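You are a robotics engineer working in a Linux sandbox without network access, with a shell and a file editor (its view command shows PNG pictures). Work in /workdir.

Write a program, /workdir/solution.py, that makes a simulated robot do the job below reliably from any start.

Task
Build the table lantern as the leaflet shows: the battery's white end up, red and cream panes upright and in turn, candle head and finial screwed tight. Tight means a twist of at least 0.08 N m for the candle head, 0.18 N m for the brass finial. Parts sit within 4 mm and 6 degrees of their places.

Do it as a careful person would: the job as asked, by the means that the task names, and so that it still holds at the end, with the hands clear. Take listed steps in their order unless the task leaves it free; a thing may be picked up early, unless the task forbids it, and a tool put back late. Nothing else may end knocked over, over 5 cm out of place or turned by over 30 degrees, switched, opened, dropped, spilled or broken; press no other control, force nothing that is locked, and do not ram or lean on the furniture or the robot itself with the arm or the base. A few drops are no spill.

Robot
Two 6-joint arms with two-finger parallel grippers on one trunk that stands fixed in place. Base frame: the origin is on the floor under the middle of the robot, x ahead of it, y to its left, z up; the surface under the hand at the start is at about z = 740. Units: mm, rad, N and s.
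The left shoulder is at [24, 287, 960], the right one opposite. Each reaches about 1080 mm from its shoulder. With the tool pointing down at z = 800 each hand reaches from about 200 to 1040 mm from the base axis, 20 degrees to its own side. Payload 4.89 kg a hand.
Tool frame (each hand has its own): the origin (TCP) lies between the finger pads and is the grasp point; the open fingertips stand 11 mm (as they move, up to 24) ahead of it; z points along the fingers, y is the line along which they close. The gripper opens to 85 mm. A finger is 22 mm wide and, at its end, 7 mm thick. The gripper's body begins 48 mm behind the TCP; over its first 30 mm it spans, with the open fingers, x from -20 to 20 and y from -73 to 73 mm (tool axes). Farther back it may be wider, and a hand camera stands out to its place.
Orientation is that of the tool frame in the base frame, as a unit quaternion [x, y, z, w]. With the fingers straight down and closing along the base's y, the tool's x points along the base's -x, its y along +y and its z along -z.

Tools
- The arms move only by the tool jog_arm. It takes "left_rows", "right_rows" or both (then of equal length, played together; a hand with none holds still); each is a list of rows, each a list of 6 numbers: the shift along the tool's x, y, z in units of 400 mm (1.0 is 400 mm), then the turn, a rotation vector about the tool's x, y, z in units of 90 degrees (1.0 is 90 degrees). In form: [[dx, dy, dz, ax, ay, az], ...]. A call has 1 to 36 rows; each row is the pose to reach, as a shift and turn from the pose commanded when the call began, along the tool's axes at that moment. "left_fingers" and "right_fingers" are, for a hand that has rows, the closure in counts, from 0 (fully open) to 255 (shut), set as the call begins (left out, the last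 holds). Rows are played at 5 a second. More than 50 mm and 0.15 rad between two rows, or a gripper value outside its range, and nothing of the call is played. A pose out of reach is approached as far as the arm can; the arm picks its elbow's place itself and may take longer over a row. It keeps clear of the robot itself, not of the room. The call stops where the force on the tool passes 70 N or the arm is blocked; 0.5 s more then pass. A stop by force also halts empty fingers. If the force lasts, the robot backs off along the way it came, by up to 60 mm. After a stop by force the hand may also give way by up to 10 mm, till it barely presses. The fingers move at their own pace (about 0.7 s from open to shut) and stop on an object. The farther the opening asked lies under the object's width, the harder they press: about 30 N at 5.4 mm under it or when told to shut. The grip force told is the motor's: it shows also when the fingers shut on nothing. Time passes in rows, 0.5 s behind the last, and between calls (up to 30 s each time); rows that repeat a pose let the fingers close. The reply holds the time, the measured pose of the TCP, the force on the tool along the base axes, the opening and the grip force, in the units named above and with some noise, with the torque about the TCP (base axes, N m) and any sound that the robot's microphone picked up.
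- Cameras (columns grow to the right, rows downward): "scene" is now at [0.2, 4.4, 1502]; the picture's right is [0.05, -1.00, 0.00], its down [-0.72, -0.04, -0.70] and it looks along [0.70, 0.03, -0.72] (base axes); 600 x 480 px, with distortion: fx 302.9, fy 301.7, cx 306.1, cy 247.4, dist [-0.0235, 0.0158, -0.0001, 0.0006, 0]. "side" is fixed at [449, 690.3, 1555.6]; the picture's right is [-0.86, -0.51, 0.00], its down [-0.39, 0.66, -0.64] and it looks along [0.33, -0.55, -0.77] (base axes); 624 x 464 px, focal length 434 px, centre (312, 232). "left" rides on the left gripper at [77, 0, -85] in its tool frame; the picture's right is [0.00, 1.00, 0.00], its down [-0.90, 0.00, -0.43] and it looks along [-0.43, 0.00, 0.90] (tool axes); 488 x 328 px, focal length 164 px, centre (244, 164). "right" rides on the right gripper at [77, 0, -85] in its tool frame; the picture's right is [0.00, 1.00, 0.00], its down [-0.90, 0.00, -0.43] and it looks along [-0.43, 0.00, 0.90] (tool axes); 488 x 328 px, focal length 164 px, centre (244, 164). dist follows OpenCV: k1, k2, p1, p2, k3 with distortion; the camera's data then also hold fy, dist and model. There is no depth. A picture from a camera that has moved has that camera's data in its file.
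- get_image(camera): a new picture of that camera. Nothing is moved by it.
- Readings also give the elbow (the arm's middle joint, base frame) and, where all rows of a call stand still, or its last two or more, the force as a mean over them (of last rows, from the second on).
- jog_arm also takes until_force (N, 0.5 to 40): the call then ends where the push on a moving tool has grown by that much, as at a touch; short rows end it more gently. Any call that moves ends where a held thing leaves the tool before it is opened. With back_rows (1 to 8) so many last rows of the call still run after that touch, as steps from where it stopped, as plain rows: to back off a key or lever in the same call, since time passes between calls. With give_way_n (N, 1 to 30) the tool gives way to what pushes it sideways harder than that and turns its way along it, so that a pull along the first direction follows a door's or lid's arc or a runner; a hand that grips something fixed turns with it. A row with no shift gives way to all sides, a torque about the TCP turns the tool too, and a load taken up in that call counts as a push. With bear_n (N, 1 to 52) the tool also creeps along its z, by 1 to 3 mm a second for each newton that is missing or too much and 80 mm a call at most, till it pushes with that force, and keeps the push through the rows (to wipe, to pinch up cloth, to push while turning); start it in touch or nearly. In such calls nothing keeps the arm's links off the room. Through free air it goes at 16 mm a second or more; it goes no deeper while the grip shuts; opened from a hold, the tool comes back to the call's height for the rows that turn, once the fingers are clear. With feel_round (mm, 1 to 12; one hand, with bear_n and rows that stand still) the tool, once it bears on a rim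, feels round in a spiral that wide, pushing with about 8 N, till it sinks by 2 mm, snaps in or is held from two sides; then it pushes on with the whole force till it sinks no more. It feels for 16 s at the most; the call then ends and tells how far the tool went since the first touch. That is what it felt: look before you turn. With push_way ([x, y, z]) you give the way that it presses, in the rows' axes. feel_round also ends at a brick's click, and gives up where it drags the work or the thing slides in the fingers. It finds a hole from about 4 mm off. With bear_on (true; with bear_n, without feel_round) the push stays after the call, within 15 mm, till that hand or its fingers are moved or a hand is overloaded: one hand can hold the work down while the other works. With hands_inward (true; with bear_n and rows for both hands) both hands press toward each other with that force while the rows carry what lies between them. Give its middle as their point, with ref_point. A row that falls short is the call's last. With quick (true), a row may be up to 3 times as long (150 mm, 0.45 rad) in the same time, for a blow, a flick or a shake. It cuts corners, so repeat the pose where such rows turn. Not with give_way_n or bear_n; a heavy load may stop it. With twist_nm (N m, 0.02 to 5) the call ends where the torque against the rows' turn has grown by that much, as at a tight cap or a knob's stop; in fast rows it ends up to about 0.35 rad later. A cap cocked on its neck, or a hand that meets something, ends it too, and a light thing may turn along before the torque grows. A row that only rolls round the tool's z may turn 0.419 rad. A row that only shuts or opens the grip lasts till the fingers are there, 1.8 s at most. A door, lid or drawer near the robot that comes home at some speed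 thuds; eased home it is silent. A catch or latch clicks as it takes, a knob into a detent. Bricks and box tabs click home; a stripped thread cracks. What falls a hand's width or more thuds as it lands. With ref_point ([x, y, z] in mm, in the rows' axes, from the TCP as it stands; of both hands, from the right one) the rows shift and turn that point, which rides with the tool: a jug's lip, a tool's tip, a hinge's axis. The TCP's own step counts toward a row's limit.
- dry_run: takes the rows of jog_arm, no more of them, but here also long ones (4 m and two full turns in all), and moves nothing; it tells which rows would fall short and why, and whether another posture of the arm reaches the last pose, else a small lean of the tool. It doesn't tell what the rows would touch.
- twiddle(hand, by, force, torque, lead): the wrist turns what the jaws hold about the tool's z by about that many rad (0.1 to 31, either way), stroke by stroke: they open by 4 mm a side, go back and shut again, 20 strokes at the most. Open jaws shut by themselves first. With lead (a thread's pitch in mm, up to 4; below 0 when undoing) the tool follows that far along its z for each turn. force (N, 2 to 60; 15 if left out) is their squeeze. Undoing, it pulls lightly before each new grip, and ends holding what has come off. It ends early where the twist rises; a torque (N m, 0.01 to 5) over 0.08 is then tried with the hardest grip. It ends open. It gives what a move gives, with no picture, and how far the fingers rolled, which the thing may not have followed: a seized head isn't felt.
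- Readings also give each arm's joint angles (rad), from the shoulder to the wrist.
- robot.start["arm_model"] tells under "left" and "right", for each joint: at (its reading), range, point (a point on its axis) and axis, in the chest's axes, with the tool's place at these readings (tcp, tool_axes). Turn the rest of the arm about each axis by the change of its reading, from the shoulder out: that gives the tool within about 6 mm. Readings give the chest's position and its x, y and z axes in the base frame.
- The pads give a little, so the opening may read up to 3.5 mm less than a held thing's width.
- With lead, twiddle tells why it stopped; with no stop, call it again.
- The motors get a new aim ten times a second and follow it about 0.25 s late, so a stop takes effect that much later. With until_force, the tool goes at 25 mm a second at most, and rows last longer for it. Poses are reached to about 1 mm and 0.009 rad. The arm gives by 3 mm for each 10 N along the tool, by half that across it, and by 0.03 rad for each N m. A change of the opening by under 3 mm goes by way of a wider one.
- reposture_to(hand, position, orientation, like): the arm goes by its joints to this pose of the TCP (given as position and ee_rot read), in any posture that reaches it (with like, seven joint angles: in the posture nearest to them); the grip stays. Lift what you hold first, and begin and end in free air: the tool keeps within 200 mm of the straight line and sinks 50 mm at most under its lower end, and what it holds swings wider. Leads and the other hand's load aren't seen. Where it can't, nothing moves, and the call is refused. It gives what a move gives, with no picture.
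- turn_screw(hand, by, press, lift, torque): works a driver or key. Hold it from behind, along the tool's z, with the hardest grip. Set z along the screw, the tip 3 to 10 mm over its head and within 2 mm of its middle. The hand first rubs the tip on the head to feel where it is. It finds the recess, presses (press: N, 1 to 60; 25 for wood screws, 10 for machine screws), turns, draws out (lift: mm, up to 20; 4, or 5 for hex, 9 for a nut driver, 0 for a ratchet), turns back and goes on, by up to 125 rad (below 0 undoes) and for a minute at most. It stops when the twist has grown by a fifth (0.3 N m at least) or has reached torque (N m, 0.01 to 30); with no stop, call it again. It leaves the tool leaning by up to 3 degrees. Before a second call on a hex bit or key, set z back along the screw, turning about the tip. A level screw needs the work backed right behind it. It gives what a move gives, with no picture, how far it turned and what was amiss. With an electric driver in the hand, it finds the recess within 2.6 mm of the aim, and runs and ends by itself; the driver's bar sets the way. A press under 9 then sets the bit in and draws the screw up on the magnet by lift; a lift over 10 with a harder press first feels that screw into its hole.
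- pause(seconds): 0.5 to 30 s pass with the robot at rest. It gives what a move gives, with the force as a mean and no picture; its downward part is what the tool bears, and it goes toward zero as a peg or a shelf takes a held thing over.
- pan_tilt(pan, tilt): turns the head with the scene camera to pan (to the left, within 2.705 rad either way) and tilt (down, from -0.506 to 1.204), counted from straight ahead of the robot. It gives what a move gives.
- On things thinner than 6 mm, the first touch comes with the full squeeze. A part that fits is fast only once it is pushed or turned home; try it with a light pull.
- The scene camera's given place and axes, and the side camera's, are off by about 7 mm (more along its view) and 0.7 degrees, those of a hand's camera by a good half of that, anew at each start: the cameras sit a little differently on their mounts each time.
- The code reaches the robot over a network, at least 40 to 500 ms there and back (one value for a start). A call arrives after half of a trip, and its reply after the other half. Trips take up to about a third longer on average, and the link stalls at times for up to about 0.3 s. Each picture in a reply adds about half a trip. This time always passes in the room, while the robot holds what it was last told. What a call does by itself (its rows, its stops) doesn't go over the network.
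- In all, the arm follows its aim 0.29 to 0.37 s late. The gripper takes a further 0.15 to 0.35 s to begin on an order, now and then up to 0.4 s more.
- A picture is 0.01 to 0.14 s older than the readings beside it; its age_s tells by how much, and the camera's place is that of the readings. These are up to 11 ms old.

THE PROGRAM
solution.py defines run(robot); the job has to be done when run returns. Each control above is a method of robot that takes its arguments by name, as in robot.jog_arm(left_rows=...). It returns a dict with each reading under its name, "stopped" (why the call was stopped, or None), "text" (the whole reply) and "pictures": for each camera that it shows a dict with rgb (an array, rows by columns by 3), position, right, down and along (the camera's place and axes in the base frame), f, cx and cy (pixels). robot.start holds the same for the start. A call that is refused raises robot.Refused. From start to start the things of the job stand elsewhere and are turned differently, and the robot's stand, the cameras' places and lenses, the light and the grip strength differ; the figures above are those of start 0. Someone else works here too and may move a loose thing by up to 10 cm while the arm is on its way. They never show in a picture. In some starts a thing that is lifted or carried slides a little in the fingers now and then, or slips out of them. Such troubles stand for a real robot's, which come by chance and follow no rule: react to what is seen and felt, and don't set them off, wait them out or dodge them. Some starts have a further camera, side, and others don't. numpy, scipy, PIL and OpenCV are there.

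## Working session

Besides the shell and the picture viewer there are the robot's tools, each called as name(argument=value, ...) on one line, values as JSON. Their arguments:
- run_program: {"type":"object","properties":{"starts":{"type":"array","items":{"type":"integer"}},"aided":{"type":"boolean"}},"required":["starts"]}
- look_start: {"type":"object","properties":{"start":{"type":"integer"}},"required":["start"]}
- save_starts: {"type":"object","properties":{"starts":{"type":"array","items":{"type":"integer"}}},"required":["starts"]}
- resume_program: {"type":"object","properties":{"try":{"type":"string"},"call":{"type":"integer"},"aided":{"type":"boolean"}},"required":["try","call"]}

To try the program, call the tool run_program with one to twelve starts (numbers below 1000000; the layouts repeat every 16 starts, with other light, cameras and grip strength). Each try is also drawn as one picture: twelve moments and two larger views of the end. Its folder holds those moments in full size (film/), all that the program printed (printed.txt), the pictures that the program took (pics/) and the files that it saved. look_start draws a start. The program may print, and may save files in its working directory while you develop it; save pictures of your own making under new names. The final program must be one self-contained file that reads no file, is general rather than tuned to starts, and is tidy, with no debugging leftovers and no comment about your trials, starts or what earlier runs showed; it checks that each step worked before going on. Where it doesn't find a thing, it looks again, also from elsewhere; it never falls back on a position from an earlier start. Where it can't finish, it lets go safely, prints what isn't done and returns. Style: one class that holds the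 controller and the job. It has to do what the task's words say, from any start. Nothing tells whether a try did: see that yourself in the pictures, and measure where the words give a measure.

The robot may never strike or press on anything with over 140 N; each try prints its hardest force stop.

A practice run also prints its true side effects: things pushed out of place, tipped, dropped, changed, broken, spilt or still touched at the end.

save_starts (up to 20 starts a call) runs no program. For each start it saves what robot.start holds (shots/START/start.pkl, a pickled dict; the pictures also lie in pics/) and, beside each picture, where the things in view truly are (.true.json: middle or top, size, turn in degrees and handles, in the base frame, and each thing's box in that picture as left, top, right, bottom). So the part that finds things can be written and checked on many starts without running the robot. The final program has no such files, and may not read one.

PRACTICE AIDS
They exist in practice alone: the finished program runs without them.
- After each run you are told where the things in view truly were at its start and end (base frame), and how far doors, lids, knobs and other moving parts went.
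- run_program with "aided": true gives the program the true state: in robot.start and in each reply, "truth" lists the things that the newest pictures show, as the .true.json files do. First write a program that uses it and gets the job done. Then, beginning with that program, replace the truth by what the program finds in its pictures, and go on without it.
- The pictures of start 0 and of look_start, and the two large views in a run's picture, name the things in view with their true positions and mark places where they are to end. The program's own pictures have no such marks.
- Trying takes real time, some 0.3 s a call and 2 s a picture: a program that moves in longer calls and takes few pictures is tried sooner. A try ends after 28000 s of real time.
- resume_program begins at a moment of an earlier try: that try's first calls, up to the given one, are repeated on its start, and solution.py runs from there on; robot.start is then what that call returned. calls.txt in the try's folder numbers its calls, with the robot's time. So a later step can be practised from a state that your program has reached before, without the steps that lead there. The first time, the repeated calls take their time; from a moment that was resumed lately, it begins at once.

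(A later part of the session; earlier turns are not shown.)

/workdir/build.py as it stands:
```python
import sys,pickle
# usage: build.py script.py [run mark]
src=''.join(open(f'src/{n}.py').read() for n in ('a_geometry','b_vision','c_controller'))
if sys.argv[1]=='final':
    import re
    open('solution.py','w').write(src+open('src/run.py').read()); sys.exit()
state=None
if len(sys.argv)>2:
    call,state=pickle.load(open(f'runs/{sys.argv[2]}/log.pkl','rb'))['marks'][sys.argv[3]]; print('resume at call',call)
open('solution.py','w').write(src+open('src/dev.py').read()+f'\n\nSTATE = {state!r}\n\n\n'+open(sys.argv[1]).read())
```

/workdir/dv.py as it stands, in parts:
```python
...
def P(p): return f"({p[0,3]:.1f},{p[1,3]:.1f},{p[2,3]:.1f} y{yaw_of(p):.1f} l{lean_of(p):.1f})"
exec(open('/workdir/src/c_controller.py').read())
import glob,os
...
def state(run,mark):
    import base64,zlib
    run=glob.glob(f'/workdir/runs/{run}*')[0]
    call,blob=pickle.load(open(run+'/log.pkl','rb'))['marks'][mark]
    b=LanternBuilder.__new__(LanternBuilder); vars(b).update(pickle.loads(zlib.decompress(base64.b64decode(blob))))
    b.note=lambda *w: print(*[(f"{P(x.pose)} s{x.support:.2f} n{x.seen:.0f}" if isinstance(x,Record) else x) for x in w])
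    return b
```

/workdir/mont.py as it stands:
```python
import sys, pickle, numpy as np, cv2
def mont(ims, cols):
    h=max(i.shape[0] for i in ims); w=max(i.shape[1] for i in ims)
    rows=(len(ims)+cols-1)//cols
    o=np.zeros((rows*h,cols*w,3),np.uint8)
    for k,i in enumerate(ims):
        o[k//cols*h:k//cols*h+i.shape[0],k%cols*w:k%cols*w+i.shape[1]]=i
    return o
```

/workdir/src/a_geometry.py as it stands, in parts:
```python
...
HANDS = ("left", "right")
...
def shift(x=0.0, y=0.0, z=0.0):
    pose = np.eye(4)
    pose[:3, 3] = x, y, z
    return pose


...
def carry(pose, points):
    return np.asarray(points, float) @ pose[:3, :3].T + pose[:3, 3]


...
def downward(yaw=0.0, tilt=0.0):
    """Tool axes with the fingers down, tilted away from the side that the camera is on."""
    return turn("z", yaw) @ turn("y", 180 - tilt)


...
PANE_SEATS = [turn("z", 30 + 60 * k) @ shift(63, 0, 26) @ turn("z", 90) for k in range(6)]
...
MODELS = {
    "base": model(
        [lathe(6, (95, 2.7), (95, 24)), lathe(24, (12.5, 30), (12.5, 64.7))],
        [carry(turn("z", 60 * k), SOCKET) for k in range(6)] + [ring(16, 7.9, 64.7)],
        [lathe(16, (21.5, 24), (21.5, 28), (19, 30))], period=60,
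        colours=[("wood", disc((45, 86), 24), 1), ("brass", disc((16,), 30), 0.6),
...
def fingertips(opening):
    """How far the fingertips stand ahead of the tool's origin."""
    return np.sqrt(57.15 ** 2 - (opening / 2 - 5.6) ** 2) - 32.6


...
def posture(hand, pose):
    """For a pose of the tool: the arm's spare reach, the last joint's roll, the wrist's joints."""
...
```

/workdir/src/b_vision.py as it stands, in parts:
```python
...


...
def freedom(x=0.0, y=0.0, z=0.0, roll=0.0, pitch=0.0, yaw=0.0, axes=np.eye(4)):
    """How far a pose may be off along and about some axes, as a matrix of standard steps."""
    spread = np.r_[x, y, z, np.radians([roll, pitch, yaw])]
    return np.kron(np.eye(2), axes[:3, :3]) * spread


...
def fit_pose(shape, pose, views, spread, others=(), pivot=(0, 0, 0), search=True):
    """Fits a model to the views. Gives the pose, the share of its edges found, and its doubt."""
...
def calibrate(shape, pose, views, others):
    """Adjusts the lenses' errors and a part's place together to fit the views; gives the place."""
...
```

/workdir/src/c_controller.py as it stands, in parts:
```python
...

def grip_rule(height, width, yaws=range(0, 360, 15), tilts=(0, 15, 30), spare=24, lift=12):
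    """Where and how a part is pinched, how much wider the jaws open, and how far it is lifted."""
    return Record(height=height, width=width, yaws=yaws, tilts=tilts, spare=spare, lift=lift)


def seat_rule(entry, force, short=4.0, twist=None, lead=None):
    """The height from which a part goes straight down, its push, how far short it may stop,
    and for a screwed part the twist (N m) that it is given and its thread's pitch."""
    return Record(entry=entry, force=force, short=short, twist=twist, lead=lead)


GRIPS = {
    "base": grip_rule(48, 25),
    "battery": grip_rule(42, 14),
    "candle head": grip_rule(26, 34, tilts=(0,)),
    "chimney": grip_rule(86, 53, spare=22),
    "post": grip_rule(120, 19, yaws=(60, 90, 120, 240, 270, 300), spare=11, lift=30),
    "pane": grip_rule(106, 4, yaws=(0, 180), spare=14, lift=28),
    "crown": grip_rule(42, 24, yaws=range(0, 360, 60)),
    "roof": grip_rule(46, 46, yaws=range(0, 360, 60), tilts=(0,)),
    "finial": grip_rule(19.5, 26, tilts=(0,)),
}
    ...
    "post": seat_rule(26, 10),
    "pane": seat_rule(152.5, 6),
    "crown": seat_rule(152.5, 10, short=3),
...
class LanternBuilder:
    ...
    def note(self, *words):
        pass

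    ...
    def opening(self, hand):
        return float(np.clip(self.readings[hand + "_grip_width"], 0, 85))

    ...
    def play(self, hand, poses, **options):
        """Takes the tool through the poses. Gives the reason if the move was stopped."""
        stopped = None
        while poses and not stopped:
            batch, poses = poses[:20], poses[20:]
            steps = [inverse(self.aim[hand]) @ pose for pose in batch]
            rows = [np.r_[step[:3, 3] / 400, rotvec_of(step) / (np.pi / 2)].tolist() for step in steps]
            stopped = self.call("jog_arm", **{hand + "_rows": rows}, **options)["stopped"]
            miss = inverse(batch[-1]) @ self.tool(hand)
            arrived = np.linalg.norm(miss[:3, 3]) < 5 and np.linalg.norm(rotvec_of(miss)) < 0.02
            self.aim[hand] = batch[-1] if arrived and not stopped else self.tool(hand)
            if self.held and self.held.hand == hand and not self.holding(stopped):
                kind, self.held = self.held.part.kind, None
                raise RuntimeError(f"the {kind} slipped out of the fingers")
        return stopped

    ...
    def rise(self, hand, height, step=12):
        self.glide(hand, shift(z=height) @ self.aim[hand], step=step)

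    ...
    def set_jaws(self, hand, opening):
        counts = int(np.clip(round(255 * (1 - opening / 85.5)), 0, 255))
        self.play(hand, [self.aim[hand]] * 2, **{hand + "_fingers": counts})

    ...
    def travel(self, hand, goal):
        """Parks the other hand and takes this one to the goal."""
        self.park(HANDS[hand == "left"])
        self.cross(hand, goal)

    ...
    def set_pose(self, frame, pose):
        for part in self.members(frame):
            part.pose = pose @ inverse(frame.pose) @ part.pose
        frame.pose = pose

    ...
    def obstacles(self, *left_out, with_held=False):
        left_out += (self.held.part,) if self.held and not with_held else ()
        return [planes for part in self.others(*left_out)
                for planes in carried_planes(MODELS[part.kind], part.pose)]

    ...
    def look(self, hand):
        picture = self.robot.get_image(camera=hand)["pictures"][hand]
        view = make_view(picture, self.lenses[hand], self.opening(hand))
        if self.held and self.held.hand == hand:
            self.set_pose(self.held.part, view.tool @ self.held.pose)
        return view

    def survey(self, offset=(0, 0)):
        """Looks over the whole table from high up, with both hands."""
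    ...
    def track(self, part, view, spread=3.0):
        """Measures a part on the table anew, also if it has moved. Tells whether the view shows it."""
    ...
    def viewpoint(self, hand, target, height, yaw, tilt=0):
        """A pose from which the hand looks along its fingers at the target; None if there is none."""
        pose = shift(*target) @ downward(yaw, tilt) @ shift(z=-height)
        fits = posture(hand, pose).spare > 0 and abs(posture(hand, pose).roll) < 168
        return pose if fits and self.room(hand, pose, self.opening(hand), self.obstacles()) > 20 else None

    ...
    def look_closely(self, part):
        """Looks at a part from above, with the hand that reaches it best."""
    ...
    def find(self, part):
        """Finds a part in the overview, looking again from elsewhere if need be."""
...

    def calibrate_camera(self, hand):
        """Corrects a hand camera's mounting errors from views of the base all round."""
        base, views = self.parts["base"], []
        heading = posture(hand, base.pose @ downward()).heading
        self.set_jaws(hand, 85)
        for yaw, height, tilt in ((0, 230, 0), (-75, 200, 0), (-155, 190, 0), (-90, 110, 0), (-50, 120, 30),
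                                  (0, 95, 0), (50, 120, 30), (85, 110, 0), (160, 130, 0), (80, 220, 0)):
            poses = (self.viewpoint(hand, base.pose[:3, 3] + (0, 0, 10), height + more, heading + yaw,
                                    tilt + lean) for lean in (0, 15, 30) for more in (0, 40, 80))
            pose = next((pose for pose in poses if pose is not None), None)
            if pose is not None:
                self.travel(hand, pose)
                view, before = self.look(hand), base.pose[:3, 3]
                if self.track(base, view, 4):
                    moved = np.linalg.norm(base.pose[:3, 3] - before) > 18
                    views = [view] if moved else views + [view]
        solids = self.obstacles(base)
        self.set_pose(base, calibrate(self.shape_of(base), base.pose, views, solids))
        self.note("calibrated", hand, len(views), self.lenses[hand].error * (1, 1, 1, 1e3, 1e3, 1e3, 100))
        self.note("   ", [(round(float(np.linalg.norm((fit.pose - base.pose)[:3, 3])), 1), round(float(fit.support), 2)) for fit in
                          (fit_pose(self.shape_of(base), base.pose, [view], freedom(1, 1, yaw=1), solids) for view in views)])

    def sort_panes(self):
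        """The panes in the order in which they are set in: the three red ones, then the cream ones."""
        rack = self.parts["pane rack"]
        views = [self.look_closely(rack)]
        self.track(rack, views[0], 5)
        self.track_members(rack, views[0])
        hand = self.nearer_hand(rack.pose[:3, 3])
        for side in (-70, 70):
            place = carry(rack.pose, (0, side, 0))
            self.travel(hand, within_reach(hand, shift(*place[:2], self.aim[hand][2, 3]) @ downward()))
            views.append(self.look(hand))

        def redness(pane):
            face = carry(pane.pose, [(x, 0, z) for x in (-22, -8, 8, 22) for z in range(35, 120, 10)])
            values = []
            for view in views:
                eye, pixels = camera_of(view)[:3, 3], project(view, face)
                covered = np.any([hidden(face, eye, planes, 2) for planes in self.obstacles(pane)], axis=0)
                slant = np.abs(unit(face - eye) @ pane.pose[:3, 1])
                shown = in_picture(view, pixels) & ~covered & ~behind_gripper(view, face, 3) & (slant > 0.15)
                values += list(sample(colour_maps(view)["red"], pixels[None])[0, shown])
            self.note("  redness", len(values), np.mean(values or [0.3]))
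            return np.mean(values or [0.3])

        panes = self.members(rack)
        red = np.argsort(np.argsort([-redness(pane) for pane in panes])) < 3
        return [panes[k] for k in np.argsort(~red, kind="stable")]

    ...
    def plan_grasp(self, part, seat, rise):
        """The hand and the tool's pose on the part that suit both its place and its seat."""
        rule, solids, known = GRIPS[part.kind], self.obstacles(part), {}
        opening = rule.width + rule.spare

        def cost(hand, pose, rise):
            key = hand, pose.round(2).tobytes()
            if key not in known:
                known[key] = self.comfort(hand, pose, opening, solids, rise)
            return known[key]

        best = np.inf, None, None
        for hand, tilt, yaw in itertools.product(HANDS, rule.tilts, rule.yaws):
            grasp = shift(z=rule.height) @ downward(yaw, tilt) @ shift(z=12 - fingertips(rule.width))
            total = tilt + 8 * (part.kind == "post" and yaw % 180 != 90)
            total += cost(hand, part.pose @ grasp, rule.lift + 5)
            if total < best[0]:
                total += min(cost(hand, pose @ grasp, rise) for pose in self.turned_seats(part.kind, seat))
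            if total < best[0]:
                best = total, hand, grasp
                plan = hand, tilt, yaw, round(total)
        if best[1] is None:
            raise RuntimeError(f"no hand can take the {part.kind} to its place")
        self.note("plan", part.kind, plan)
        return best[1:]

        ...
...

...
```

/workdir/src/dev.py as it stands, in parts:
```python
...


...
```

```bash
        if not self.track(part.frame or part, view, spread):
            raise RuntimeError(f"the {part.kind} is not where it was")
        if part.frame:
            self.track_members(part.frame, view)
        if np.linalg.norm(part.pose[:3, 3] - before) > 15:
            raise RuntimeError(f"the {part.kind} has moved")

    def pick(self, part, seat, rise):
        """Takes a part up, in a grip with which it can come down on the seat from the rise above."""
        rule = GRIPS[part.kind]
        hand, grasp = self.plan_grasp(part, seat, rise)
        above = MODELS[part.kind].height + 10 - (rule.height - 12)
        pose = part.pose @ grasp
        self.travel(hand, within_reach(hand, shift(z=max(above + 20, SAFE_HEIGHT + 25 - pose[2, 3])) @ pose))
        self.set_jaws(hand, 85)
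        self.sight(part, self.look(hand), 4)
        self.glide(hand, within_reach(hand, shift(z=above) @ part.pose @ grasp))
        self.sight(part, self.look(hand), 2)
        pose = part.pose @ grasp
        self.set_jaws(hand, rule.width + rule.spare)
        self.settle(hand, within_reach(hand, shift(z=above) @ pose), tolerance=1.0)
        if self.play(hand, straight_way(hand, self.aim[hand], pose, 4), until_force=6):
            raise RuntimeError(f"the fingers met something at the {part.kind}")
        self.settle(hand, pose)
        self.set_jaws(hand, 0)
        self.note("  gripped", self.opening(hand), self.readings[hand + "_gripper_force"], self.force(hand))
        if not max(rule.width - 3.5, 2) < self.opening(hand) < rule.width + 3:
            raise RuntimeError(f"the {part.kind} was missed")
        pose = inverse(self.tool(hand)) @ part.pose
        pose = shift(y=-carry(pose, (0, 0, rule.height))[1]) @ pose
        self.held = Record(part=part, hand=hand, pose=pose, first=pose, width=self.opening(hand))
        frame, part.frame, rest = part.frame, None, part.pose
        self.rise(hand, rule.lift, step=8)
        self.note("  lifted", self.opening(hand), self.force(hand))
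        self.measure_held(self.look(hand))
        if self.slid() > above / 4:
            self.lower(hand, rule.lift + 3, 4)
            self.release()
            part.frame = frame
            self.set_pose(part, rest)
            raise RuntimeError(f"the {part.kind} slid in the fingers and was set back")

    def backdrop(self, tool):
        """The share of the held part's lower edges that the camera sees against the bare table."""
        shape = MODELS[self.held.part.kind]
        points = carry(tool @ self.held.pose, shape.skin[shape.skin[:, 2] < 20][::3])
        eye = carry(tool, CAMERA_MOUNT[:3, 3])
        behind = eye + (points - eye) * (eye[2] - TABLE - 1) / np.maximum(eye[2] - points[:, 2:], 1)
        covered = [hidden(behind, eye, planes, 6) for planes in self.obstacles()]
        return np.mean(on_grid(self.bare, behind) & ~np.any(covered, axis=0))

    def measure_held(self, view):
        """Measures the part in the fingers: it may have slid down in them, or swung."""
        held, solids = self.held, self.obstacles()
        shape, pose = MODELS[held.part.kind], view.tool @ held.pose
        slides = np.arange(-6, 36, 0.75)
        scores = [height_support(shape, shift(z=-slide) @ pose, view, solids) + 0.12 * (abs(slide) < 2)
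                  for slide in slides]
        slide = slides[np.argmax(scores)] * (max(scores) > 0.5)
        pinch, yaw = (0, 0, GRIPS[held.part.kind].height), 0.4 * bool(shape.period)
        still = freedom(0.25, 0.25, 0.5, 0.12, 0.08, yaw, axes=view.tool)
        swung = freedom(1.5, 0.3, 1.5, 0.3, 3, yaw, axes=view.tool)
        spreads = (still, swung) if self.backdrop(view.tool) > 0.8 or shape.radius > 50 else (still,)
        fits = [fit_pose(shape, shift(z=-slide) @ pose, [view], spread, solids, pinch, spread is swung)
                for spread in spreads]
        fit = fits[int(np.argmax([fit.support - 0.08 * k for k, fit in enumerate(fits)]))]
        change = inverse(view.tool) @ fit.pose
        self.note("  in hand", slide, round(max(scores), 2), np.array([one.support for one in fits]), "pinch",
                  carry(change, pinch) - carry(held.first, pinch), "foot",
                  change[:3, 3] - held.first[:3, 3], np.degrees(rotvec_of(change @ inverse(held.first))))
        if fit.support > 0.4:
            held.pose = inverse(view.tool) @ fit.pose
            self.set_pose(held.part, fit.pose)

    def slid(self):
        """How far the held part has slid in the fingers."""
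        pinch = (0, 0, GRIPS[self.held.part.kind].height)
        return np.linalg.norm(carry(self.held.pose, pinch) - carry(self.held.first, pinch))

    # ------------------------------------------------------------ setting down

    def best_seat(self, seat, rise):
        """Of the seat's like turns, the one that suits the hand as it holds the part."""
        held, rule = self.held, GRIPS[self.held.part.kind]
        solids, self.held = self.obstacles(), None
        seats = self.turned_seats(held.part.kind, seat)
        costs = [self.comfort(held.hand, pose @ inverse(held.pose), rule.width + rule.spare, solids, rise)
                 + abs(wrap(yaw_of(pose) - yaw_of(held.part.pose))) / 60 for pose in seats]
        self.held = held
        return seats[int(np.argmin(costs))]

    def release(self):
        """Opens the jaws and lifts them clear of the part."""
        part, hand = self.held.part, self.held.hand
        rule, self.held = GRIPS[part.kind], None
        self.set_jaws(hand, rule.width + rule.spare)
        self.rise(hand, MODELS[part.kind].height + 20 - (rule.height - 12))

    def put_down(self, place):
        """Stands the held part on the table."""
        hand, part = self.held.hand, self.held.part
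        place = self.best_seat(place, 20)
        self.travel(hand, shift(z=20) @ place @ inverse(self.held.pose))
        self.measure_held(self.look(hand))
        self.settle(hand, shift(z=5) @ place @ inverse(self.held.pose), tolerance=1.5)
        touched = self.lower(hand, 14, 4, step=1.5)
        self.note("  put down", touched, part.pose[:3, 3], self.force(hand))
        self.release()
        self.set_pose(part, upright(*part.pose[:2, 3], TABLE, yaw_of(part.pose)))
        self.sight(part, self.look(hand), 3)

    def step_aside(self):
        """Takes the held part beside the base, to where the camera sees both of them well."""
        hand, solids = self.held.hand, self.obstacles()
        places = [within_reach(hand, shift(*offset) @ self.aim[hand])
                  for radius in (130, 180) for offset in ring(12, radius, 20)]
        places = [pose for pose in places if self.room(hand, pose, self.opening(hand), solids) > 15]

        def merit(pose):
            beside = carry(inverse(pose), self.parts["base"].pose[:3, 3])
            return self.backdrop(pose) + abs(beside[1]) / 600

        if places:
            self.travel(hand, max(places, key=merit))
            self.check_seating(self.look(hand))

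    def check_seating(self, view, spread=2.0):
        self.track(self.parts["base"], view, spread)
        self.measure_held(view)

    def set_in(self, seat):
        """Lowers the held part on its seat, trying round about if it meets a rim; gives the seat."""
        base, held = self.parts["base"], self.held
        hand, rule = held.hand, SEATS[held.part.kind]
        rise = rule.entry - seat[2, 3]
        seat = inverse(base.pose) @ self.best_seat(base.pose @ seat, rise + 12)

        def tool_over(x, y, height):
            return base.pose @ seat @ shift(x, y, height) @ inverse(held.pose)

        def height_left():
            return held.part.pose[2, 3] - TABLE - seat[2, 3]

        for attempt, (x, y) in enumerate(PROBES):
            if (x, y) == (0, 0):
                if attempt:
                    self.step_aside()
                self.travel(hand, within_reach(hand, tool_over(0, 0, rise + 30)))
                self.check_seating(self.look(hand))
            self.settle(hand, tool_over(x, y, rise + 2), held.pose[:3, 3])
            first = (inverse(base.pose @ seat) @ held.part.pose)[:3, 3]
            touched = self.lower(hand, height_left() + 8, rule.force * (1 + attempt / 12),
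                                 step=2.5 if rise < 30 else 4)
            self.check_seating(self.look(hand), 1)
            self.note("DOWN", held.part.kind, attempt, touched, first, (inverse(base.pose @ seat) @ held.part.pose)[:3, 3])
            if touched and -4 < height_left() < rule.short:
                return seat
            self.rise(hand, rise + 6 - height_left(), step=8)
        raise RuntimeError(f"the {held.part.kind} does not go into its place")

    def screw(self):
        """Turns the held part until it is tight, and lets it go."""
        hand, part, slid = self.held.hand, self.held.part, self.slid()
        rule, grip, held, self.held = SEATS[part.kind], GRIPS[part.kind], self.held, None
        if slid > 2:
            self.set_jaws(hand, grip.width + 10)
            self.lower(hand, slid, 4)
        for _ in range(5):
            reply = self.call("twiddle", hand=hand, by=25, force=15, torque=rule.twist, lead=rule.lead)
            self.aim[hand] = self.tool(hand)
            self.note("  twiddle", self.aim[hand][:3, 3] - self.parts["base"].pose[:3, 3])
            if "torque asked for" in reply["text"]:
                break
        self.held = held
        self.release()
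        if "torque asked for" not in reply["text"]:
            raise RuntimeError(f"the {part.kind} does not get tight")

    def install(self, part, seat):
        """Takes a part to its seat on the base, and checks that it sits there."""
        base, rule = self.parts["base"], SEATS[part.kind]
        if not self.held:
            self.pick(part, base.pose @ seat, rule.entry - seat[2, 3] + 12)
        hand = self.held.hand
        seat = self.set_in(seat)
        if rule.twist:
            self.screw()
        else:
            self.release()
        part.frame, part.pose = base, base.pose @ seat
        view = self.look(hand)
        self.track(base, view, 5 if rule.twist else 2)
        heights = np.arange(-6, 16, 0.75)
        scores = [height_support(MODELS[part.kind], shift(z=height) @ part.pose, view, self.obstacles(part))
                  for height in heights]
        self.note("SEATED", part.kind, heights[np.argmax(scores)], round(max(scores), 2))

    # ------------------------------------------------------------ the site

    def free_table(self, movable):
        """For each cell, its distance from the table's rim and from all but the movable parts."""
        free = self.bare.copy()
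        for part in movable:
            free |= self.footprint(part)
        for part in self.others(*movable):
            sides = ConvexHull(carry(part.pose, MODELS[part.kind].skin)[:, :2]).equations
            free &= (GRID[..., :2] @ sides[:, :2].T + sides[:, 2]).max(axis=-1) > 0
        return depth_inside(free)

    def footprint(self, part):
        """The cells of the table that a part covers or shades."""
        rim = np.median([GRID[column.argmax(), 0, 0] for column in self.bare.T if column.any()])
        return (away(part.pose[:3, 3]) < MODELS[part.kind].radius + 15) & (GRID[..., 0] >= rim)

    def move(self, part, place):
        if not self.held:
            self.bare |= self.footprint(part)
            self.pick(part, place, 20)
        self.put_down(place)

    def make_site(self):
        """Clears a place that both arms reach well, and stands the base there."""
        base = self.parts["base"]
        needs = {"battery": 125, "candle head": 132, "chimney": 140, "finial": 158, "roof": 210}
        loose = [self.parts[kind] for kind in needs]
        left, right = (away(SHOULDERS[hand]) for hand in HANDS)
        cost = (1.5 * np.maximum(left - 750, 0) + 0.8 * np.maximum(right - 775, 0)
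                + 0.02 * away(base.pose[:3, 3]) + 15 * (away(base.pose[:3, 3]) > 4))
        for part in loose:
            cost += (away(part.pose[:3, 3]) < needs[part.kind]) * (70 if part.kind == "roof" else 25)
        cost += 5 * np.maximum(108 - self.free_table([base, *loose]), 0)
        cost += 5 * np.maximum(200 - away(self.parts["crown"].pose[:3, 3]), 0)
        site = GRID.reshape(-1, 3)[cost.argmin()]
        self.note("site", site, cost.min(), on_grid(left, site), on_grid(right, site))
        for part in loose:
            if np.linalg.norm(part.pose[:2, 3] - site[:2]) < needs[part.kind]:
                room = self.free_table([part]) - MODELS[part.kind].radius
                cost = (away(part.pose[:3, 3]) + 8 * np.maximum(45 - room, 0) + 50 * np.maximum(10 - room, 0)
                        + 20 * np.maximum(needs[part.kind] + 20 - away(site), 0)
                        + 5 * np.maximum(np.minimum(left, right) - 800, 0))
                place = upright(*GRID.reshape(-1, 3)[cost.argmin()], yaw_of(part.pose))
                self.note("park", part.kind, place[:3, 3], cost.min())
                self.persist(self.move, part, place)
        if np.linalg.norm(base.pose[:2, 3] - site[:2]) > 4:
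            toward = site - SHOULDERS["right"]
            self.persist(self.move, base, upright(*site, np.degrees(np.arctan2(toward[1], toward[0]))))

    # ------------------------------------------------------------ mishaps

    def persist(self, step, part, place):
        """Does a step with a part. After a mishap it takes stock and begins the step anew."""
        for _ in range(ATTEMPTS):
            try:
                return step(part, place)
            except RuntimeError as mishap:
                print(f"{mishap}; trying again")
                self.recover(part, str(mishap))
        raise RuntimeError(f"the {part.kind} could not be handled")

    def recover(self, part, mishap):
        self.mark(f"mishap {self.calls}")
        if self.held:
            return
        for hand in HANDS:
            if self.aim[hand][2, 3] < SAFE_HEIGHT + 25:
                if self.opening(hand) < GRIPS[part.kind].width + GRIPS[part.kind].spare - 3:
                    self.set_jaws(hand, GRIPS[part.kind].width + GRIPS[part.kind].spare)
                self.glide(hand, within_reach(hand, shift(z=SAFE_HEIGHT + 25 - self.aim[hand][2, 3]) @ self.aim[hand]), step=15)
        if "slipped" in mishap:
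            hand = min(HANDS, key=lambda hand: np.linalg.norm((self.aim[hand] - part.pose)[:2, 3]))
            self.set_jaws(hand, 85)
            self.look(hand)
            self.look_closely(Record(kind=part.kind, pose=upright(*part.pose[:2, 3], TABLE), frame=None))
            raise KeyError("dropped")
        frame = part.frame or part
        if not self.track(frame, self.look_closely(frame), 5):
            self.survey()
            self.find(frame)

    # ------------------------------------------------------------ the whole job

    def prepare(self):
        for hand in HANDS:
            self.rise(hand, max(1120 - self.aim[hand][2, 3], 0), step=40)
        self.survey()
        for kind in ("base", "leaflet", "post rack", "pane rack", "crown", "roof"):
            self.add(kind)
        self.calibrate_camera("left")
        for kind in ("chimney", "candle head", "finial", "battery"):
            self.add(kind)
        self.mark("found")
        self.make_site()
        for hand in ("right", "left"):
            self.calibrate_camera(hand)
        self.mark("cal")

    def build(self):
        parts, base = self.parts, self.parts["base"]
        steps = [(parts["battery"], shift(z=32.5)), (parts["candle head"], shift(z=54.3)),
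                 (parts["chimney"], shift(z=26))]
        steps += [(parts[f"post {k}"], seat) for k, seat in enumerate(POST_SEATS)]
        for part, seat in steps:
            if part.frame is not base:
                self.persist(self.install, part, seat)
                self.mark(self.name(part))
        if not hasattr(self, "panes"):
            self.panes = self.sort_panes()
        steps = list(zip(self.panes, PANE_SEATS[::2] + PANE_SEATS[1::2]))
        steps += [(parts["crown"], shift(z=142)), (parts["roof"], shift(z=160)), (parts["finial"], shift(z=206))]
        for part, seat in steps:
            if part.frame is not base:
                self.persist(self.install, part, seat)
                self.mark(self.name(part))
        for hand in HANDS:
            self.park(hand)
EOF
python3 - <<'EOF'
s=open('/workdir/src/b_vision.py').read()
s=s.replace('''def bare_table(views):''','''def away(place):
    """For each cell of the grid, its level distance from a place."""
    return np.linalg.norm(GRID[..., :2] - place[:2], axis=-1)


def bare_table(views):''')
open('/workdir/src/b_vision.py','w').write(s)
s=open('/workdir/src/dev.py').read()
s=s.replace('''        print(f"[{self.calls}]", *[(f"{P(w.pose)} s{w.support:.2f} n{w.seen:.0f}" if isinstance(w, Record) else w) for w in words])''',
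'''        print(f"[{self.calls}]", *[(f"{P(w.pose)} s{w.support:.2f} n{w.seen:.0f}" if isinstance(w, Record) else w) for w in words], file=LOG)''')
s=s.replace("def P(p):","LOG = open('log.txt', 'w', buffering=1)\n_print = print\n\n\ndef print(*words, file=None):\n    _print(*words, file=LOG)\n    if file is None:\n        _print(*words)\n\n\ndef P(p):")
s=s.replace("        view = LanternBuilder.look(self, hand)\n","""        reply = self.robot.get_image(camera=hand)
        view = make_view(reply["pictures"][hand], self.lenses[hand], self.opening(hand))
        if self.held and self.held.hand == hand:
            self.set_pose(self.held.part, view.tool @ self.held.pose)
""").replace("self.shots.append(dict(call=self.calls,","self.shots.append(dict(truth=reply.get('truth'), call=self.calls,")
s=s.replace("        print(traceback.format_exc())","        print(traceback.format_exc(), file=LOG); print('FAILED', b.calls, traceback.format_exc().strip().split('\\n')[-1])")
s=s.replace("        script(b)\n","        script(b)\n        print('DONE', b.calls, 'cpu', round(time.process_time()))\n")
open('/workdir/src/dev.py','w').write(s)
EOF
cat > full.py <<'EOF'
def script(b):
    if not STATE:
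        b.prepare()
    b.build()
EOF
python3 build.py full.py; python3 -c "import ast;ast.parse(open('/workdir/solution.py').read())"; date
```

```text
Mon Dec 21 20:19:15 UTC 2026
```

run_program(starts=[17,18], aided=true)

```text
start 17: the program ran to its end; ended at 1295 s after 538 calls; force stops 0; side effects: none; picture: runs/021_start17/film.png
truly, at the start (base frame, mm): lantern base middle [664.0, 50.0, 772.0], turned 105.0 degrees; lantern post middle [796.0, 359.0, 817.0], turned 172.0 degrees; red lantern pane middle [800.0, -130.0, 808.0], turned 10.0 degrees; lantern post middle [786.0, 290.0, 817.0], turned 172.0 degrees; cream lantern pane middle [818.0, -233.0, 808.0], turned 10.0 degrees; lantern post middle [775.0, 220.0, 817.0], turned 172.0 degrees; red lantern pane middle [806.0, -164.0, 808.0], turned 10.0 degrees; lantern post middle [849.0, 351.0, 817.0], turned 172.0 degrees; cream lantern pane middle [824.0, -267.0, 808.0], turned 10.0 degrees; lantern post middle [839.0, 282.0, 817.0], turned 172.0 degrees; red lantern pane middle [812.0, -199.0, 808.0], turned 10.0 degrees; lantern post middle [829.0, 212.0, 817.0], turned 172.0 degrees; cream lantern pane middle [830.0, -302.0, 808.0], turned 10.0 degrees; blue battery middle [749.0, 432.0, 764.0], turned 3.0 degrees; frosted chimney middle [598.0, -125.0, 790.0], turned 60.0 degrees; lantern crown middle [603.0, 286.0, 779.0], turned -177.0 degrees
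truly, at the end (base frame, mm): lantern base middle [674.0, 52.0, 772.0], turned 85.0 degrees; lantern post middle [680.0, 122.0, 821.0], turned 85.0 degrees; red lantern pane middle [736.0, 46.0, 828.0], turned 85.0 degrees; lantern post middle [737.0, 82.0, 821.0], turned 25.0 degrees; cream lantern pane middle [709.0, 105.0, 828.0], turned -35.0 degrees; lantern post middle [731.0, 12.0, 821.0], turned -35.0 degrees; red lantern pane middle [647.0, 110.0, 828.0], turned 25.0 degrees; lantern post middle [668.0, -18.0, 821.0], turned -96.0 degrees; cream lantern pane middle [612.0, 57.0, 828.0], turned 85.0 degrees; lantern post middle [610.0, 22.0, 821.0], turned -155.0 degrees; red lantern pane middle [637.0, 1.0, 828.0], turned -35.0 degrees; lantern post middle [616.0, 93.0, 821.0], turned 146.0 degrees; cream lantern pane middle [701.0, -4.0, 828.0], turned 25.0 degrees; blue battery middle [674.0, 53.0, 797.0], turned 164.0 degrees; frosted chimney middle [674.0, 53.0, 816.0], turned 70.0 degrees; lantern crown middle [601.0, 286.0, 779.0], turned -177.0 degrees
the crown slipped out of the fingers; trying again
FAILED 538 KeyError: 'dropped'

start 18: the program ran to its end; ended at 992 s after 396 calls; force stops 0; side effects: none; picture: runs/021_start18/film.png
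truly, at the start (base frame, mm): lantern base middle [836.0, 143.0, 772.0], turned -92.0 degrees; lantern post middle [870.0, 507.0, 817.0], turned 179.0 degrees; red lantern pane middle [924.0, -12.0, 808.0], turned -3.0 degrees; lantern post middle [869.0, 437.0, 817.0], turned 179.0 degrees; cream lantern pane middle [918.0, -117.0, 808.0], turned -3.0 degrees; lantern post middle [868.0, 367.0, 817.0], turned 179.0 degrees; red lantern pane middle [922.0, -47.0, 808.0], turned -3.0 degrees; lantern post middle [924.0, 506.0, 817.0], turned 179.0 degrees; cream lantern pane middle [917.0, -152.0, 808.0], turned -3.0 degrees; lantern post middle [923.0, 436.0, 817.0], turned 179.0 degrees; red lantern pane middle [920.0, -82.0, 808.0], turned -3.0 degrees; lantern post middle [922.0, 366.0, 817.0], turned 179.0 degrees; cream lantern pane middle [915.0, -186.0, 808.0], turned -3.0 degrees; blue battery middle [596.0, 182.0, 764.0], turned 72.0 degrees; frosted chimney middle [699.0, 228.0, 790.0], turned -69.0 degrees; lantern crown middle [706.0, 383.0, 779.0], turned -99.0 degrees
truly, at the end (base frame, mm): lantern base middle [694.0, 50.0, 772.0], turned -84.0 degrees; lantern post middle [687.0, 120.0, 821.0], turned 96.0 degrees; red lantern pane middle [924.0, -12.0, 808.0], turned -3.0 degrees; lantern post middle [751.0, 91.0, 821.0], turned 36.0 degrees; cream lantern pane middle [918.0, -117.0, 808.0], turned -3.0 degrees; lantern post middle [758.0, 22.0, 821.0], turned -24.0 degrees; red lantern pane middle [922.0, -47.0, 808.0], turned -3.0 degrees; lantern post middle [701.0, -20.0, 821.0], turned -84.0 degrees; cream lantern pane middle [917.0, -152.0, 808.0], turned -3.0 degrees; lantern post middle [637.0, 9.0, 821.0], turned -144.0 degrees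; red lantern pane middle [920.0, -82.0, 808.0], turned -3.0 degrees; lantern post middle [630.0, 80.0, 821.0], turned 156.0 degrees; cream lantern pane middle [915.0, -186.0, 808.0], turned -3.0 degrees; blue battery middle [695.0, 51.0, 797.0], turned 63.0 degrees; frosted chimney middle [694.0, 51.0, 816.0], turned -79.0 degrees; lantern crown middle [706.0, 383.0, 779.0], turned -99.0 degrees
no hand can take the pane to its place; trying again
no hand can take the pane to its place; trying again
no hand can take the pane to its place; trying again
no hand can take the pane to its place; trying again
no hand can take the pane to its place; trying again
no hand can take the pane to its place; trying again
FAILED 396 RuntimeError: the pane could not be handled
```

```bash
cd /workdir; ls runs/021_start17; cat > lg.py <<'EOF'
import sys,glob,re
# lg.py run : condensed log
for r in sorted(glob.glob(f'/workdir/runs/{sys.argv[1]}*')):
    print('==',r); L=open(r+'/log.txt').read().split('\n'); out=[]
    for l in L:
        m=re.search(r'in hand (\S+) (\S+) \[(.*?)\]',l)
        if m and (abs(float(m[1]))>1.6 or float(m[2])<0.6): out.append(l[:150])
        m=re.search(r'track .* s(\S+) n(\d+) \[\s*(\S+)\s+(\S+)\s*\]',l)
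        if m and int(m[2])>0 and (float(m[1])<0.6 or abs(float(m[3]))>6 or abs(float(m[4]))>6): out.append(l)
        m=re.search(r'DOWN .*? (\d+) (True|False)',l)
        if m and m[1]!='0': out.append(l)
        m=re.search(r'SEATED .* (\S+) (\S+)$',l)
        if m and (abs(float(m[1]))>2.3 or float(m[2])<0.5): out.append(l)
        if re.search(r'again|FAILED|DONE|left the tool|sound|calibrated|park |site |NOTE|blocked|70 N|not done',l): out.append(l[:220])
    print('\n'.join(out))
EOF
python3 lg.py 021; tail -32 runs/021_start17/log.txt | cut -c1-200
```

```text
calls.txt
film
film.png
log.pkl
log.txt
pics
printed.txt
solution.py
== /workdir/runs/021_start17
[21]   track base (661.4,48.3,740.0 y-15.4 l0.0) s0.59 n151 [-3.76  0.23]
[23]   track base (661.1,53.1,740.0 y-15.3 l0.0) s0.53 n153 [-0.28  4.83]
[25]   track base (662.3,56.0,740.0 y-15.3 l0.0) s0.40 n164 [1.23 2.88]
[27]   track base (663.4,46.3,740.0 y-15.2 l0.0) s0.71 n162 [ 2.29 -6.77]
[30]   track base (659.3,46.6,740.0 y-15.1 l0.0) s0.36 n155 [-4.04  0.3 ]
[33]   track base (668.5,51.2,740.0 y-15.2 l0.0) s0.57 n168 [5.11 4.85]
[35]   track base (665.4,48.0,740.0 y-15.1 l0.0) s0.39 n164 [-3.08 -3.2 ]
[37]   track base (666.6,51.3,740.0 y-15.0 l0.0) s0.49 n163 [-1.83  0.12]
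[39] calibrated left 7 [ 1.7  -1.8  -6.59 -5.04  2.69  0.31 -0.06]
[53] site [670.  50. 740.] 15.121338850104506 713.4423592694787 770.0649323271382
[58]   track base (664.7,44.3,740.0 y-15.6 l0.0) s0.71 n154 [ 0.73 -6.51]
[60]   track base (661.9,44.0,740.0 y-16.3 l0.0) s0.52 n154 [-2.79 -0.33]
[67]   in hand 0.0 0.51 [0.38 0.47] pinch [-1.35 -0.34 -0.9 ] foot [-0.28 -0.86 -0.92] [0.62 1.27 0.  ]
[69]   in hand 0.0 0.55 [0.46 0.47] pinch [-1.44 -0.45 -0.76] foot [-0.38 -1.04 -0.78] [ 0.7   1.26 -0.03]
[74]   track base (673.1,48.1,740.0 y-22.7 l0.0) s0.52 n141 [ 2.96 -2.39]
[79]   track base (667.4,50.9,740.0 y-23.0 l0.0) s0.77 n152 [-6.28  4.95]
[81]   track base (669.8,58.3,740.0 y-22.6 l0.0) s0.71 n154 [2.43 7.4 ]
[83]   track base (665.3,54.9,740.0 y-22.2 l0.0) s0.52 n162 [-4.56 -3.41]
[85]   track base (668.8,52.4,740.0 y-22.8 l0.0) s0.56 n167 [ 3.55 -2.5 ]
[88]   track base (670.0,46.4,740.0 y-23.0 l0.0) s0.46 n153 [ 1.16 -5.94]
[91]   track base (677.2,49.7,740.0 y-22.6 l0.0) s0.55 n170 [7.26 3.21]
[93]   track base (679.4,49.9,740.0 y-22.4 l0.0) s0.54 n162 [2.18 0.26]
[95]   track base (677.3,57.7,740.0 y-22.5 l0.0) s0.56 n163 [-2.13  7.73]
[97] calibrated right 10 [ 3.56  2.85 -4.06 -3.16  9.45 -1.27  0.45]
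[122] calibrated left 10 [ 3.1  -1.57 -6.92 -4.5  -2.18  0.25  0.12]
[174]   track chimney (599.1,-124.2,740.0 y-0.0 l0.0) s0.69 n51 [1.47 6.07]
[352]   track pane rack (816.1,-218.8,740.0 y10.1 l0.0) s0.89 n77 [-1.07 -6.65]
[381]   in hand -5.25 0.57 [0.95] pinch [ 0.12 -0.   -5.2 ] foot [ 0.16 -0.12 -5.2 ] [0.07 0.02 0.23]
[384]   in hand 4.5 0.55 [0.97 0.96] pinch [ 0.17 -0.16 -0.59] foot [ 0.19 -0.55 -0.59] [0.21 0.01 0.3 ]
[392]   in hand -0.0 0.41 [0.93] pinch [ 0.27 -0.17 -0.52] foot [ 0.31 -0.51 -0.52] [0.18 0.02 0.39]
[392] DOWN pane 1 True [  0.42   0.33 128.81] [-1.11 -0.89  0.76]
[418]   in hand -0.75 0.57 [0.94] pinch [ 0.03 -0.16  0.84] foot [ 0.03 -0.49  0.84] [ 0.17 -0.    0.04]
[436]   in hand 0.0 0.57 [0.93] pinch [0.07 0.23 0.02] foot [0.09 0.72 0.02] [-0.27  0.01 -0.22]
[442]   in hand -3.0 0.56 [0.86] pinch [ 0.04 -0.32 -3.01] foot [ 0.05 -0.73 -3.  ] [0.22 0.01 0.27]
[457]   in hand 0.0 0.44 [0.95] pinch [ 0.09 -0.29  0.13] foot [ 0.12 -0.81  0.13] [0.28 0.01 0.01]
[466]   in hand -0.0 0.49 [1.] pinch [ 0.08 -0.28  1.57] foot [ 0.1  -0.82  1.57] [ 0.29  0.01 -0.03]
[490]   in hand -0.0 0.25 [0.96] pinch [ 0.07 -0.14  0.05] foot [ 0.05 -0.04  0.05] [-0.06 -0.01  0.09]
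[493] SEATED pane 15.75 0.61
[515]   in hand 0.0 0.55 [0.83] pinch [ 0.09 -0.18 -0.71] foot [ 0.08 -0.3  -0.71] [ 0.06 -0.    0.27]
[518] SEATED pane 3.75 0.6
[534]     < jog_arm heard: thud | stopped in row 13 (left hand): the held thing left the tool; the commanded pose is now the measured one
the crown slipped out of the fingers; trying again
FAILED 538 KeyError: 'dropped'
== /workdir/runs/021_start18
[39] calibrated left 10 [-5.18  2.69  1.73  7.92  7.61  3.94  0.29]
[53] site [695.  50. 740.] 55.366765646037955 734.9319696407281 790.0158226263572
[53] park finial [770. 265. 740.] 228.88656492083777
[68]   in hand -2.25 0.84 [0.81 0.78] pinch [ 0.07 -0.03 -2.1 ] foot [ 0.07 -0.03 -2.1 ] [0. 0. 0.]
[125] calibrated right 10 [-2.16  0.23  1.52  0.75 -2.33 -2.01  0.59]
[151] calibrated left 10 [-5.3   2.57  1.15  8.    8.05  3.95  0.67]
[164]   in hand -2.25 0.88 [1. 1.] pinch [ 0.05  0.1  -2.26] foot [ 0.04  0.12 -2.26] [-0.03 -0.    0.  ]
no hand can take the pane to its place; trying again
no hand can take the pane to its place; trying again
no hand can take the pane to its place; trying again
no hand can take the pane to its place; trying again
no hand can take the pane to its place; trying again
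no hand can take the pane to its place; trying again
FAILED 396 RuntimeError: the pane could not be handled
  File "solution.py", line 827, in travel
    self.cross(hand, goal)
    ~~~~~~~~~~^^^^^^^^^^^^
  File "solution.py", line 855, in cross
    self.glide(hand, *best[2], goal, step=30 if loaded else 45)
    ~~~~~~~~~~^^^^^^^^^^^^^^^^^^^^^^^^^^^^^^^^^^^^^^^^^^^^^^^^^
  File "solution.py", line 784, in glide
    stopped = self.play(hand, poses[1:] + poses[-1:])
  File "solution.py", line 771, in play
    raise RuntimeError(f"the {kind} slipped out of the fingers")
RuntimeError: the crown slipped out of the fingers

During handling of the above exception, another exception occurred:

Traceback (most recent call last):
  File "solution.py", line 1478, in run
    script(b)
    ~~~~~~^^^
  File "solution.py", line 1491, in script
    b.build()
    ~~~~~~~^^
  File "solution.py", line 1404, in build
    self.persist(self.install, part, seat)
    ~~~~~~~~~~~~^^^^^^^^^^^^^^^^^^^^^^^^^^
  File "solution.py", line 1349, in persist
    self.recover(part, str(mishap))
    ~~~~~~~~~~~~^^^^^^^^^^^^^^^^^^^
  File "solution.py", line 1366, in recover
    raise KeyError("dropped")
KeyError: 'dropped'

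FAILED 538 KeyError: 'dropped'
```

```bash
cd /workdir; grep -h SEATED runs/021_*/log.txt | awk '{$1="";print}' | tr '\n' ';'; echo; python3 - <<'EOF'
s=open('src/c_controller.py').read()
s=s.replace('''def grip_rule(height, width, yaws=range(0, 360, 15), tilts=(0, 15, 30), spare=24, lift=12):
    """Where and how a part is pinched, how much wider the jaws open, and how far it is lifted."""
    return Record(height=height, width=width, yaws=yaws, tilts=tilts, spare=spare, lift=lift)''',
'''def grip_rule(heights, width, yaws=range(0, 360, 15), tilts=(0, 15, 30), spare=24, lift=12):
    """Where and how a part is pinched, how much wider the jaws open, and how far it is lifted."""
    return Record(heights=heights, width=width, yaws=yaws, tilts=tilts, spare=spare, lift=lift)''')
for a,b in (('grip_rule(48, 25','grip_rule((48,), 25'),('grip_rule(42, 14','grip_rule((42,), 14'),('grip_rule(26, 34','grip_rule((26,), 34'),('grip_rule(86, 53','grip_rule((86,), 53'),
            ('grip_rule(120, 19','grip_rule((120, 127), 19'),('grip_rule(106, 4','grip_rule((106, 114, 122), 4'),('grip_rule(42, 24','grip_rule((42,), 24'),('grip_rule(46, 46','grip_rule((46,), 46'),('grip_rule(19.5, 26','grip_rule((19.5,), 26')):
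    assert a in s; s=s.replace(a,b)
s=s.replace('''        for hand, tilt, yaw in itertools.product(HANDS, rule.tilts, rule.yaws):
            grasp = shift(z=rule.height) @ downward(yaw, tilt) @ shift(z=12 - fingertips(rule.width))
            total = tilt + 8 * (part.kind == "post" and yaw % 180 != 90)
''','''        for hand, height, tilt, yaw in itertools.product(HANDS, rule.heights, rule.tilts, rule.yaws):
            grasp = shift(z=height) @ downward(yaw, tilt) @ shift(z=12 - fingertips(rule.width))
            total = tilt + 2.5 * (height - rule.heights[0]) + 8 * (part.kind == "post" and yaw % 180 != 90)
''').replace("plan = hand, tilt, yaw, round(total)","plan = hand, height, tilt, yaw, round(total)")
s=s.replace('''        above = MODELS[part.kind].height + 10 - (rule.height - 12)
''','''        pinch = carry(grasp, (0, 0, fingertips(rule.width) - 12))
        above = MODELS[part.kind].height + 22 - pinch[2]
''').replace('''shift(y=-carry(pose, (0, 0, rule.height))[1]) @ pose
        self.held = Record(part=part, hand=hand, pose=pose, first=pose, width=self.opening(hand))''',
'''shift(y=-carry(pose, pinch)[1]) @ pose
        self.held = Record(part=part, hand=hand, pose=pose, first=pose, pinch=pinch, above=above,
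                           width=self.opening(hand))''')
s=s.replace("pinch, yaw = (0, 0, GRIPS[held.part.kind].height), 0.4 * bool(shape.period)","pinch, yaw = held.pinch, 0.4 * bool(shape.period)")
s=s.replace('''        pinch = (0, 0, GRIPS[self.held.part.kind].height)
        return np.linalg.norm(carry(self.held.pose, pinch) - carry(self.held.first, pinch))''','''        held = self.held
        return (carry(held.pose, held.pinch) - carry(held.first, held.pinch))[2]''')
s=s.replace('''        part, hand = self.held.part, self.held.hand
        rule, self.held = GRIPS[part.kind], None
        self.set_jaws(hand, rule.width + rule.spare)
        self.rise(hand, MODELS[part.kind].height + 20 - (rule.height - 12))''','''        held, rule, self.held = self.held, GRIPS[self.held.part.kind], None
        self.set_jaws(held.hand, rule.width + rule.spare)
        self.rise(held.hand, held.above + 10)''')
s=s.replace("slides = np.arange(-6, 36, 0.75)","slides = np.arange(-2.25, 36, 0.75)")
s=s.replace('"pane": seat_rule(152.5, 6),','"pane": seat_rule(152.5, 6, short=12),').replace("if touched and -4 < height_left() < rule.short:","if touched and height_left() < rule.short:")
s=s.replace('''        self.note("SEATED", part.kind, heights[np.argmax(scores)], round(max(scores), 2))''','''        fit = fit_pose(MODELS[part.kind], part.pose, [view], freedom(0.7, 0.7, 1, 0.3, 0.3, 1), self.obstacles(part))
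        self.note("SEATED", part.kind, fit, fit.pose[:3, 3] - part.pose[:3, 3], heights[np.argmax(scores)], round(max(scores), 2))''')
old=s[s.index("    def calibrate_camera(self, hand):"):s.index("    def sort_panes(self):")]
new='''    def view_base(self, hand):
        """Views of the base from all round, as far as the hand gets there."""
        base, views = self.parts["base"], []
        heading = posture(hand, base.pose @ downward()).heading
        for yaw, height, tilt in ((0, 230, 0), (-75, 200, 0), (-155, 190, 0), (-90, 110, 0), (-50, 120, 30),
                                  (0, 95, 0), (50, 120, 30), (85, 110, 0), (160, 130, 0), (80, 220, 0)):
            poses = (self.viewpoint(hand, base.pose[:3, 3] + (0, 0, 10), height + more, heading + yaw,
                                    tilt + lean) for lean in (0, 15, 30) for more in (0, 40, 80))
            pose = next((pose for pose in poses if pose is not None), None)
            if pose is not None:
                self.travel(hand, pose)
                view, before = self.look(hand), base.pose[:3, 3]
                self.track(base, view, 4)
                views = views + [view] if np.linalg.norm(base.pose[:3, 3] - before) < 20 else [view]
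        return views

    def calibrate_camera(self, hand):
        """Corrects a hand camera's mounting errors. Tells whether it had views from all round."""
        base, lens = self.parts["base"], self.lenses[hand]
        for _ in range(3):
            views, error, solids = self.view_base(hand), lens.error, self.obstacles(base)
            if len(views) < 3:
                return False
            pose = calibrate(MODELS["base"], base.pose, views, solids)
            fits = [fit_pose(MODELS["base"], pose, [view], freedom(0.3, 0.3), solids, search=False)
                    for view in views]
            self.note("calibrated", hand, len(views), lens.error * (1, 1, 1, 1e3, 1e3, 1e3, 100), np.array([fit.support for fit in fits]))
            if min(fit.support for fit in fits) > 0.6:
                self.set_pose(base, pose)
                return len(views) > 8
            lens.error = error
            self.relocate(base)
        raise RuntimeError(f"the {hand} camera could not be calibrated")

    def relocate(self, part):
        """Looks for a part where it was, and then all over the table."""
        if not self.track(part, self.look_closely(part), 5):
            self.survey()
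            self.find(part)

'''
s=s.replace(old,new)
s=s.replace('''        frame = part.frame or part
        if not self.track(frame, self.look_closely(frame), 5):
            self.survey()
            self.find(frame)
''','''        self.relocate(part.frame or part)
''')
s=s.replace('''        self.calibrate_camera("left")
        for kind in ("chimney"''','''        rough = [hand for hand in HANDS if not self.calibrate_camera(hand)]
        for kind in ("chimney"''').replace('''        for hand in ("right", "left"):
            self.calibrate_camera(hand)
''','''        for hand in rough:
            self.calibrate_camera(hand)
''')
s=s.replace("+ 15 * (away(base.pose[:3, 3]) > 4))","+ 22 * (away(base.pose[:3, 3]) > 4))")
open('src/c_controller.py','w').write(s)
EOF
cat > t11.py <<'EOF'
from dv import *
b=state('021_start18','post 5'); base=b.parts['base']
for n,seat in zip(range(6),PANE_SEATS[::2]+PANE_SEATS[1::2]):
    part=b.parts[f'pane {n}']; t=time.time()
    try: b.plan_grasp(part,base.pose@seat,138.5)
    except Exception as e: print(e)
    part.pose=base.pose@seat; part.frame=base; print(time.time()-t)
EOF
python3 t11.py
```

```text
 SEATED battery 0.75 0.68; SEATED candle head 0.75 0.65; SEATED chimney 1.5 0.63; SEATED post -0.75 0.68; SEATED post 0.0 0.74; SEATED post 0.0 0.7; SEATED post 0.0 0.76; SEATED post 0.0 0.71; SEATED post -0.75 0.74; SEATED pane -0.75 0.59; SEATED pane 1.5 0.61; SEATED pane 1.5 0.59; SEATED pane -0.75 0.6; SEATED pane 15.75 0.61; SEATED pane 3.75 0.6; SEATED battery 0.75 0.73; SEATED candle head 0.75 0.65; SEATED chimney 0.75 0.67; SEATED post 0.0 0.8; SEATED post 0.0 0.78; SEATED post 0.0 0.79; SEATED post 0.0 0.76; SEATED post 0.0 0.79; SEATED post -0.75 0.76;
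plan pane ('left', 122, 30, 0, 114)
0.7343859672546387
plan pane ('right', 114, 15, 0, 96)
0.8737499713897705
plan pane ('right', 114, 15, 0, 81)
0.8813352584838867
plan pane ('right', 114, 15, 0, 81)
0.45693349838256836
plan pane ('right', 114, 15, 0, 82)
0.6279473304748535
plan pane ('right', 106, 0, 0, 39)
0.5683104991912842
```

```bash
cd /workdir; python3 build.py full.py
```

```text
(no output)
```

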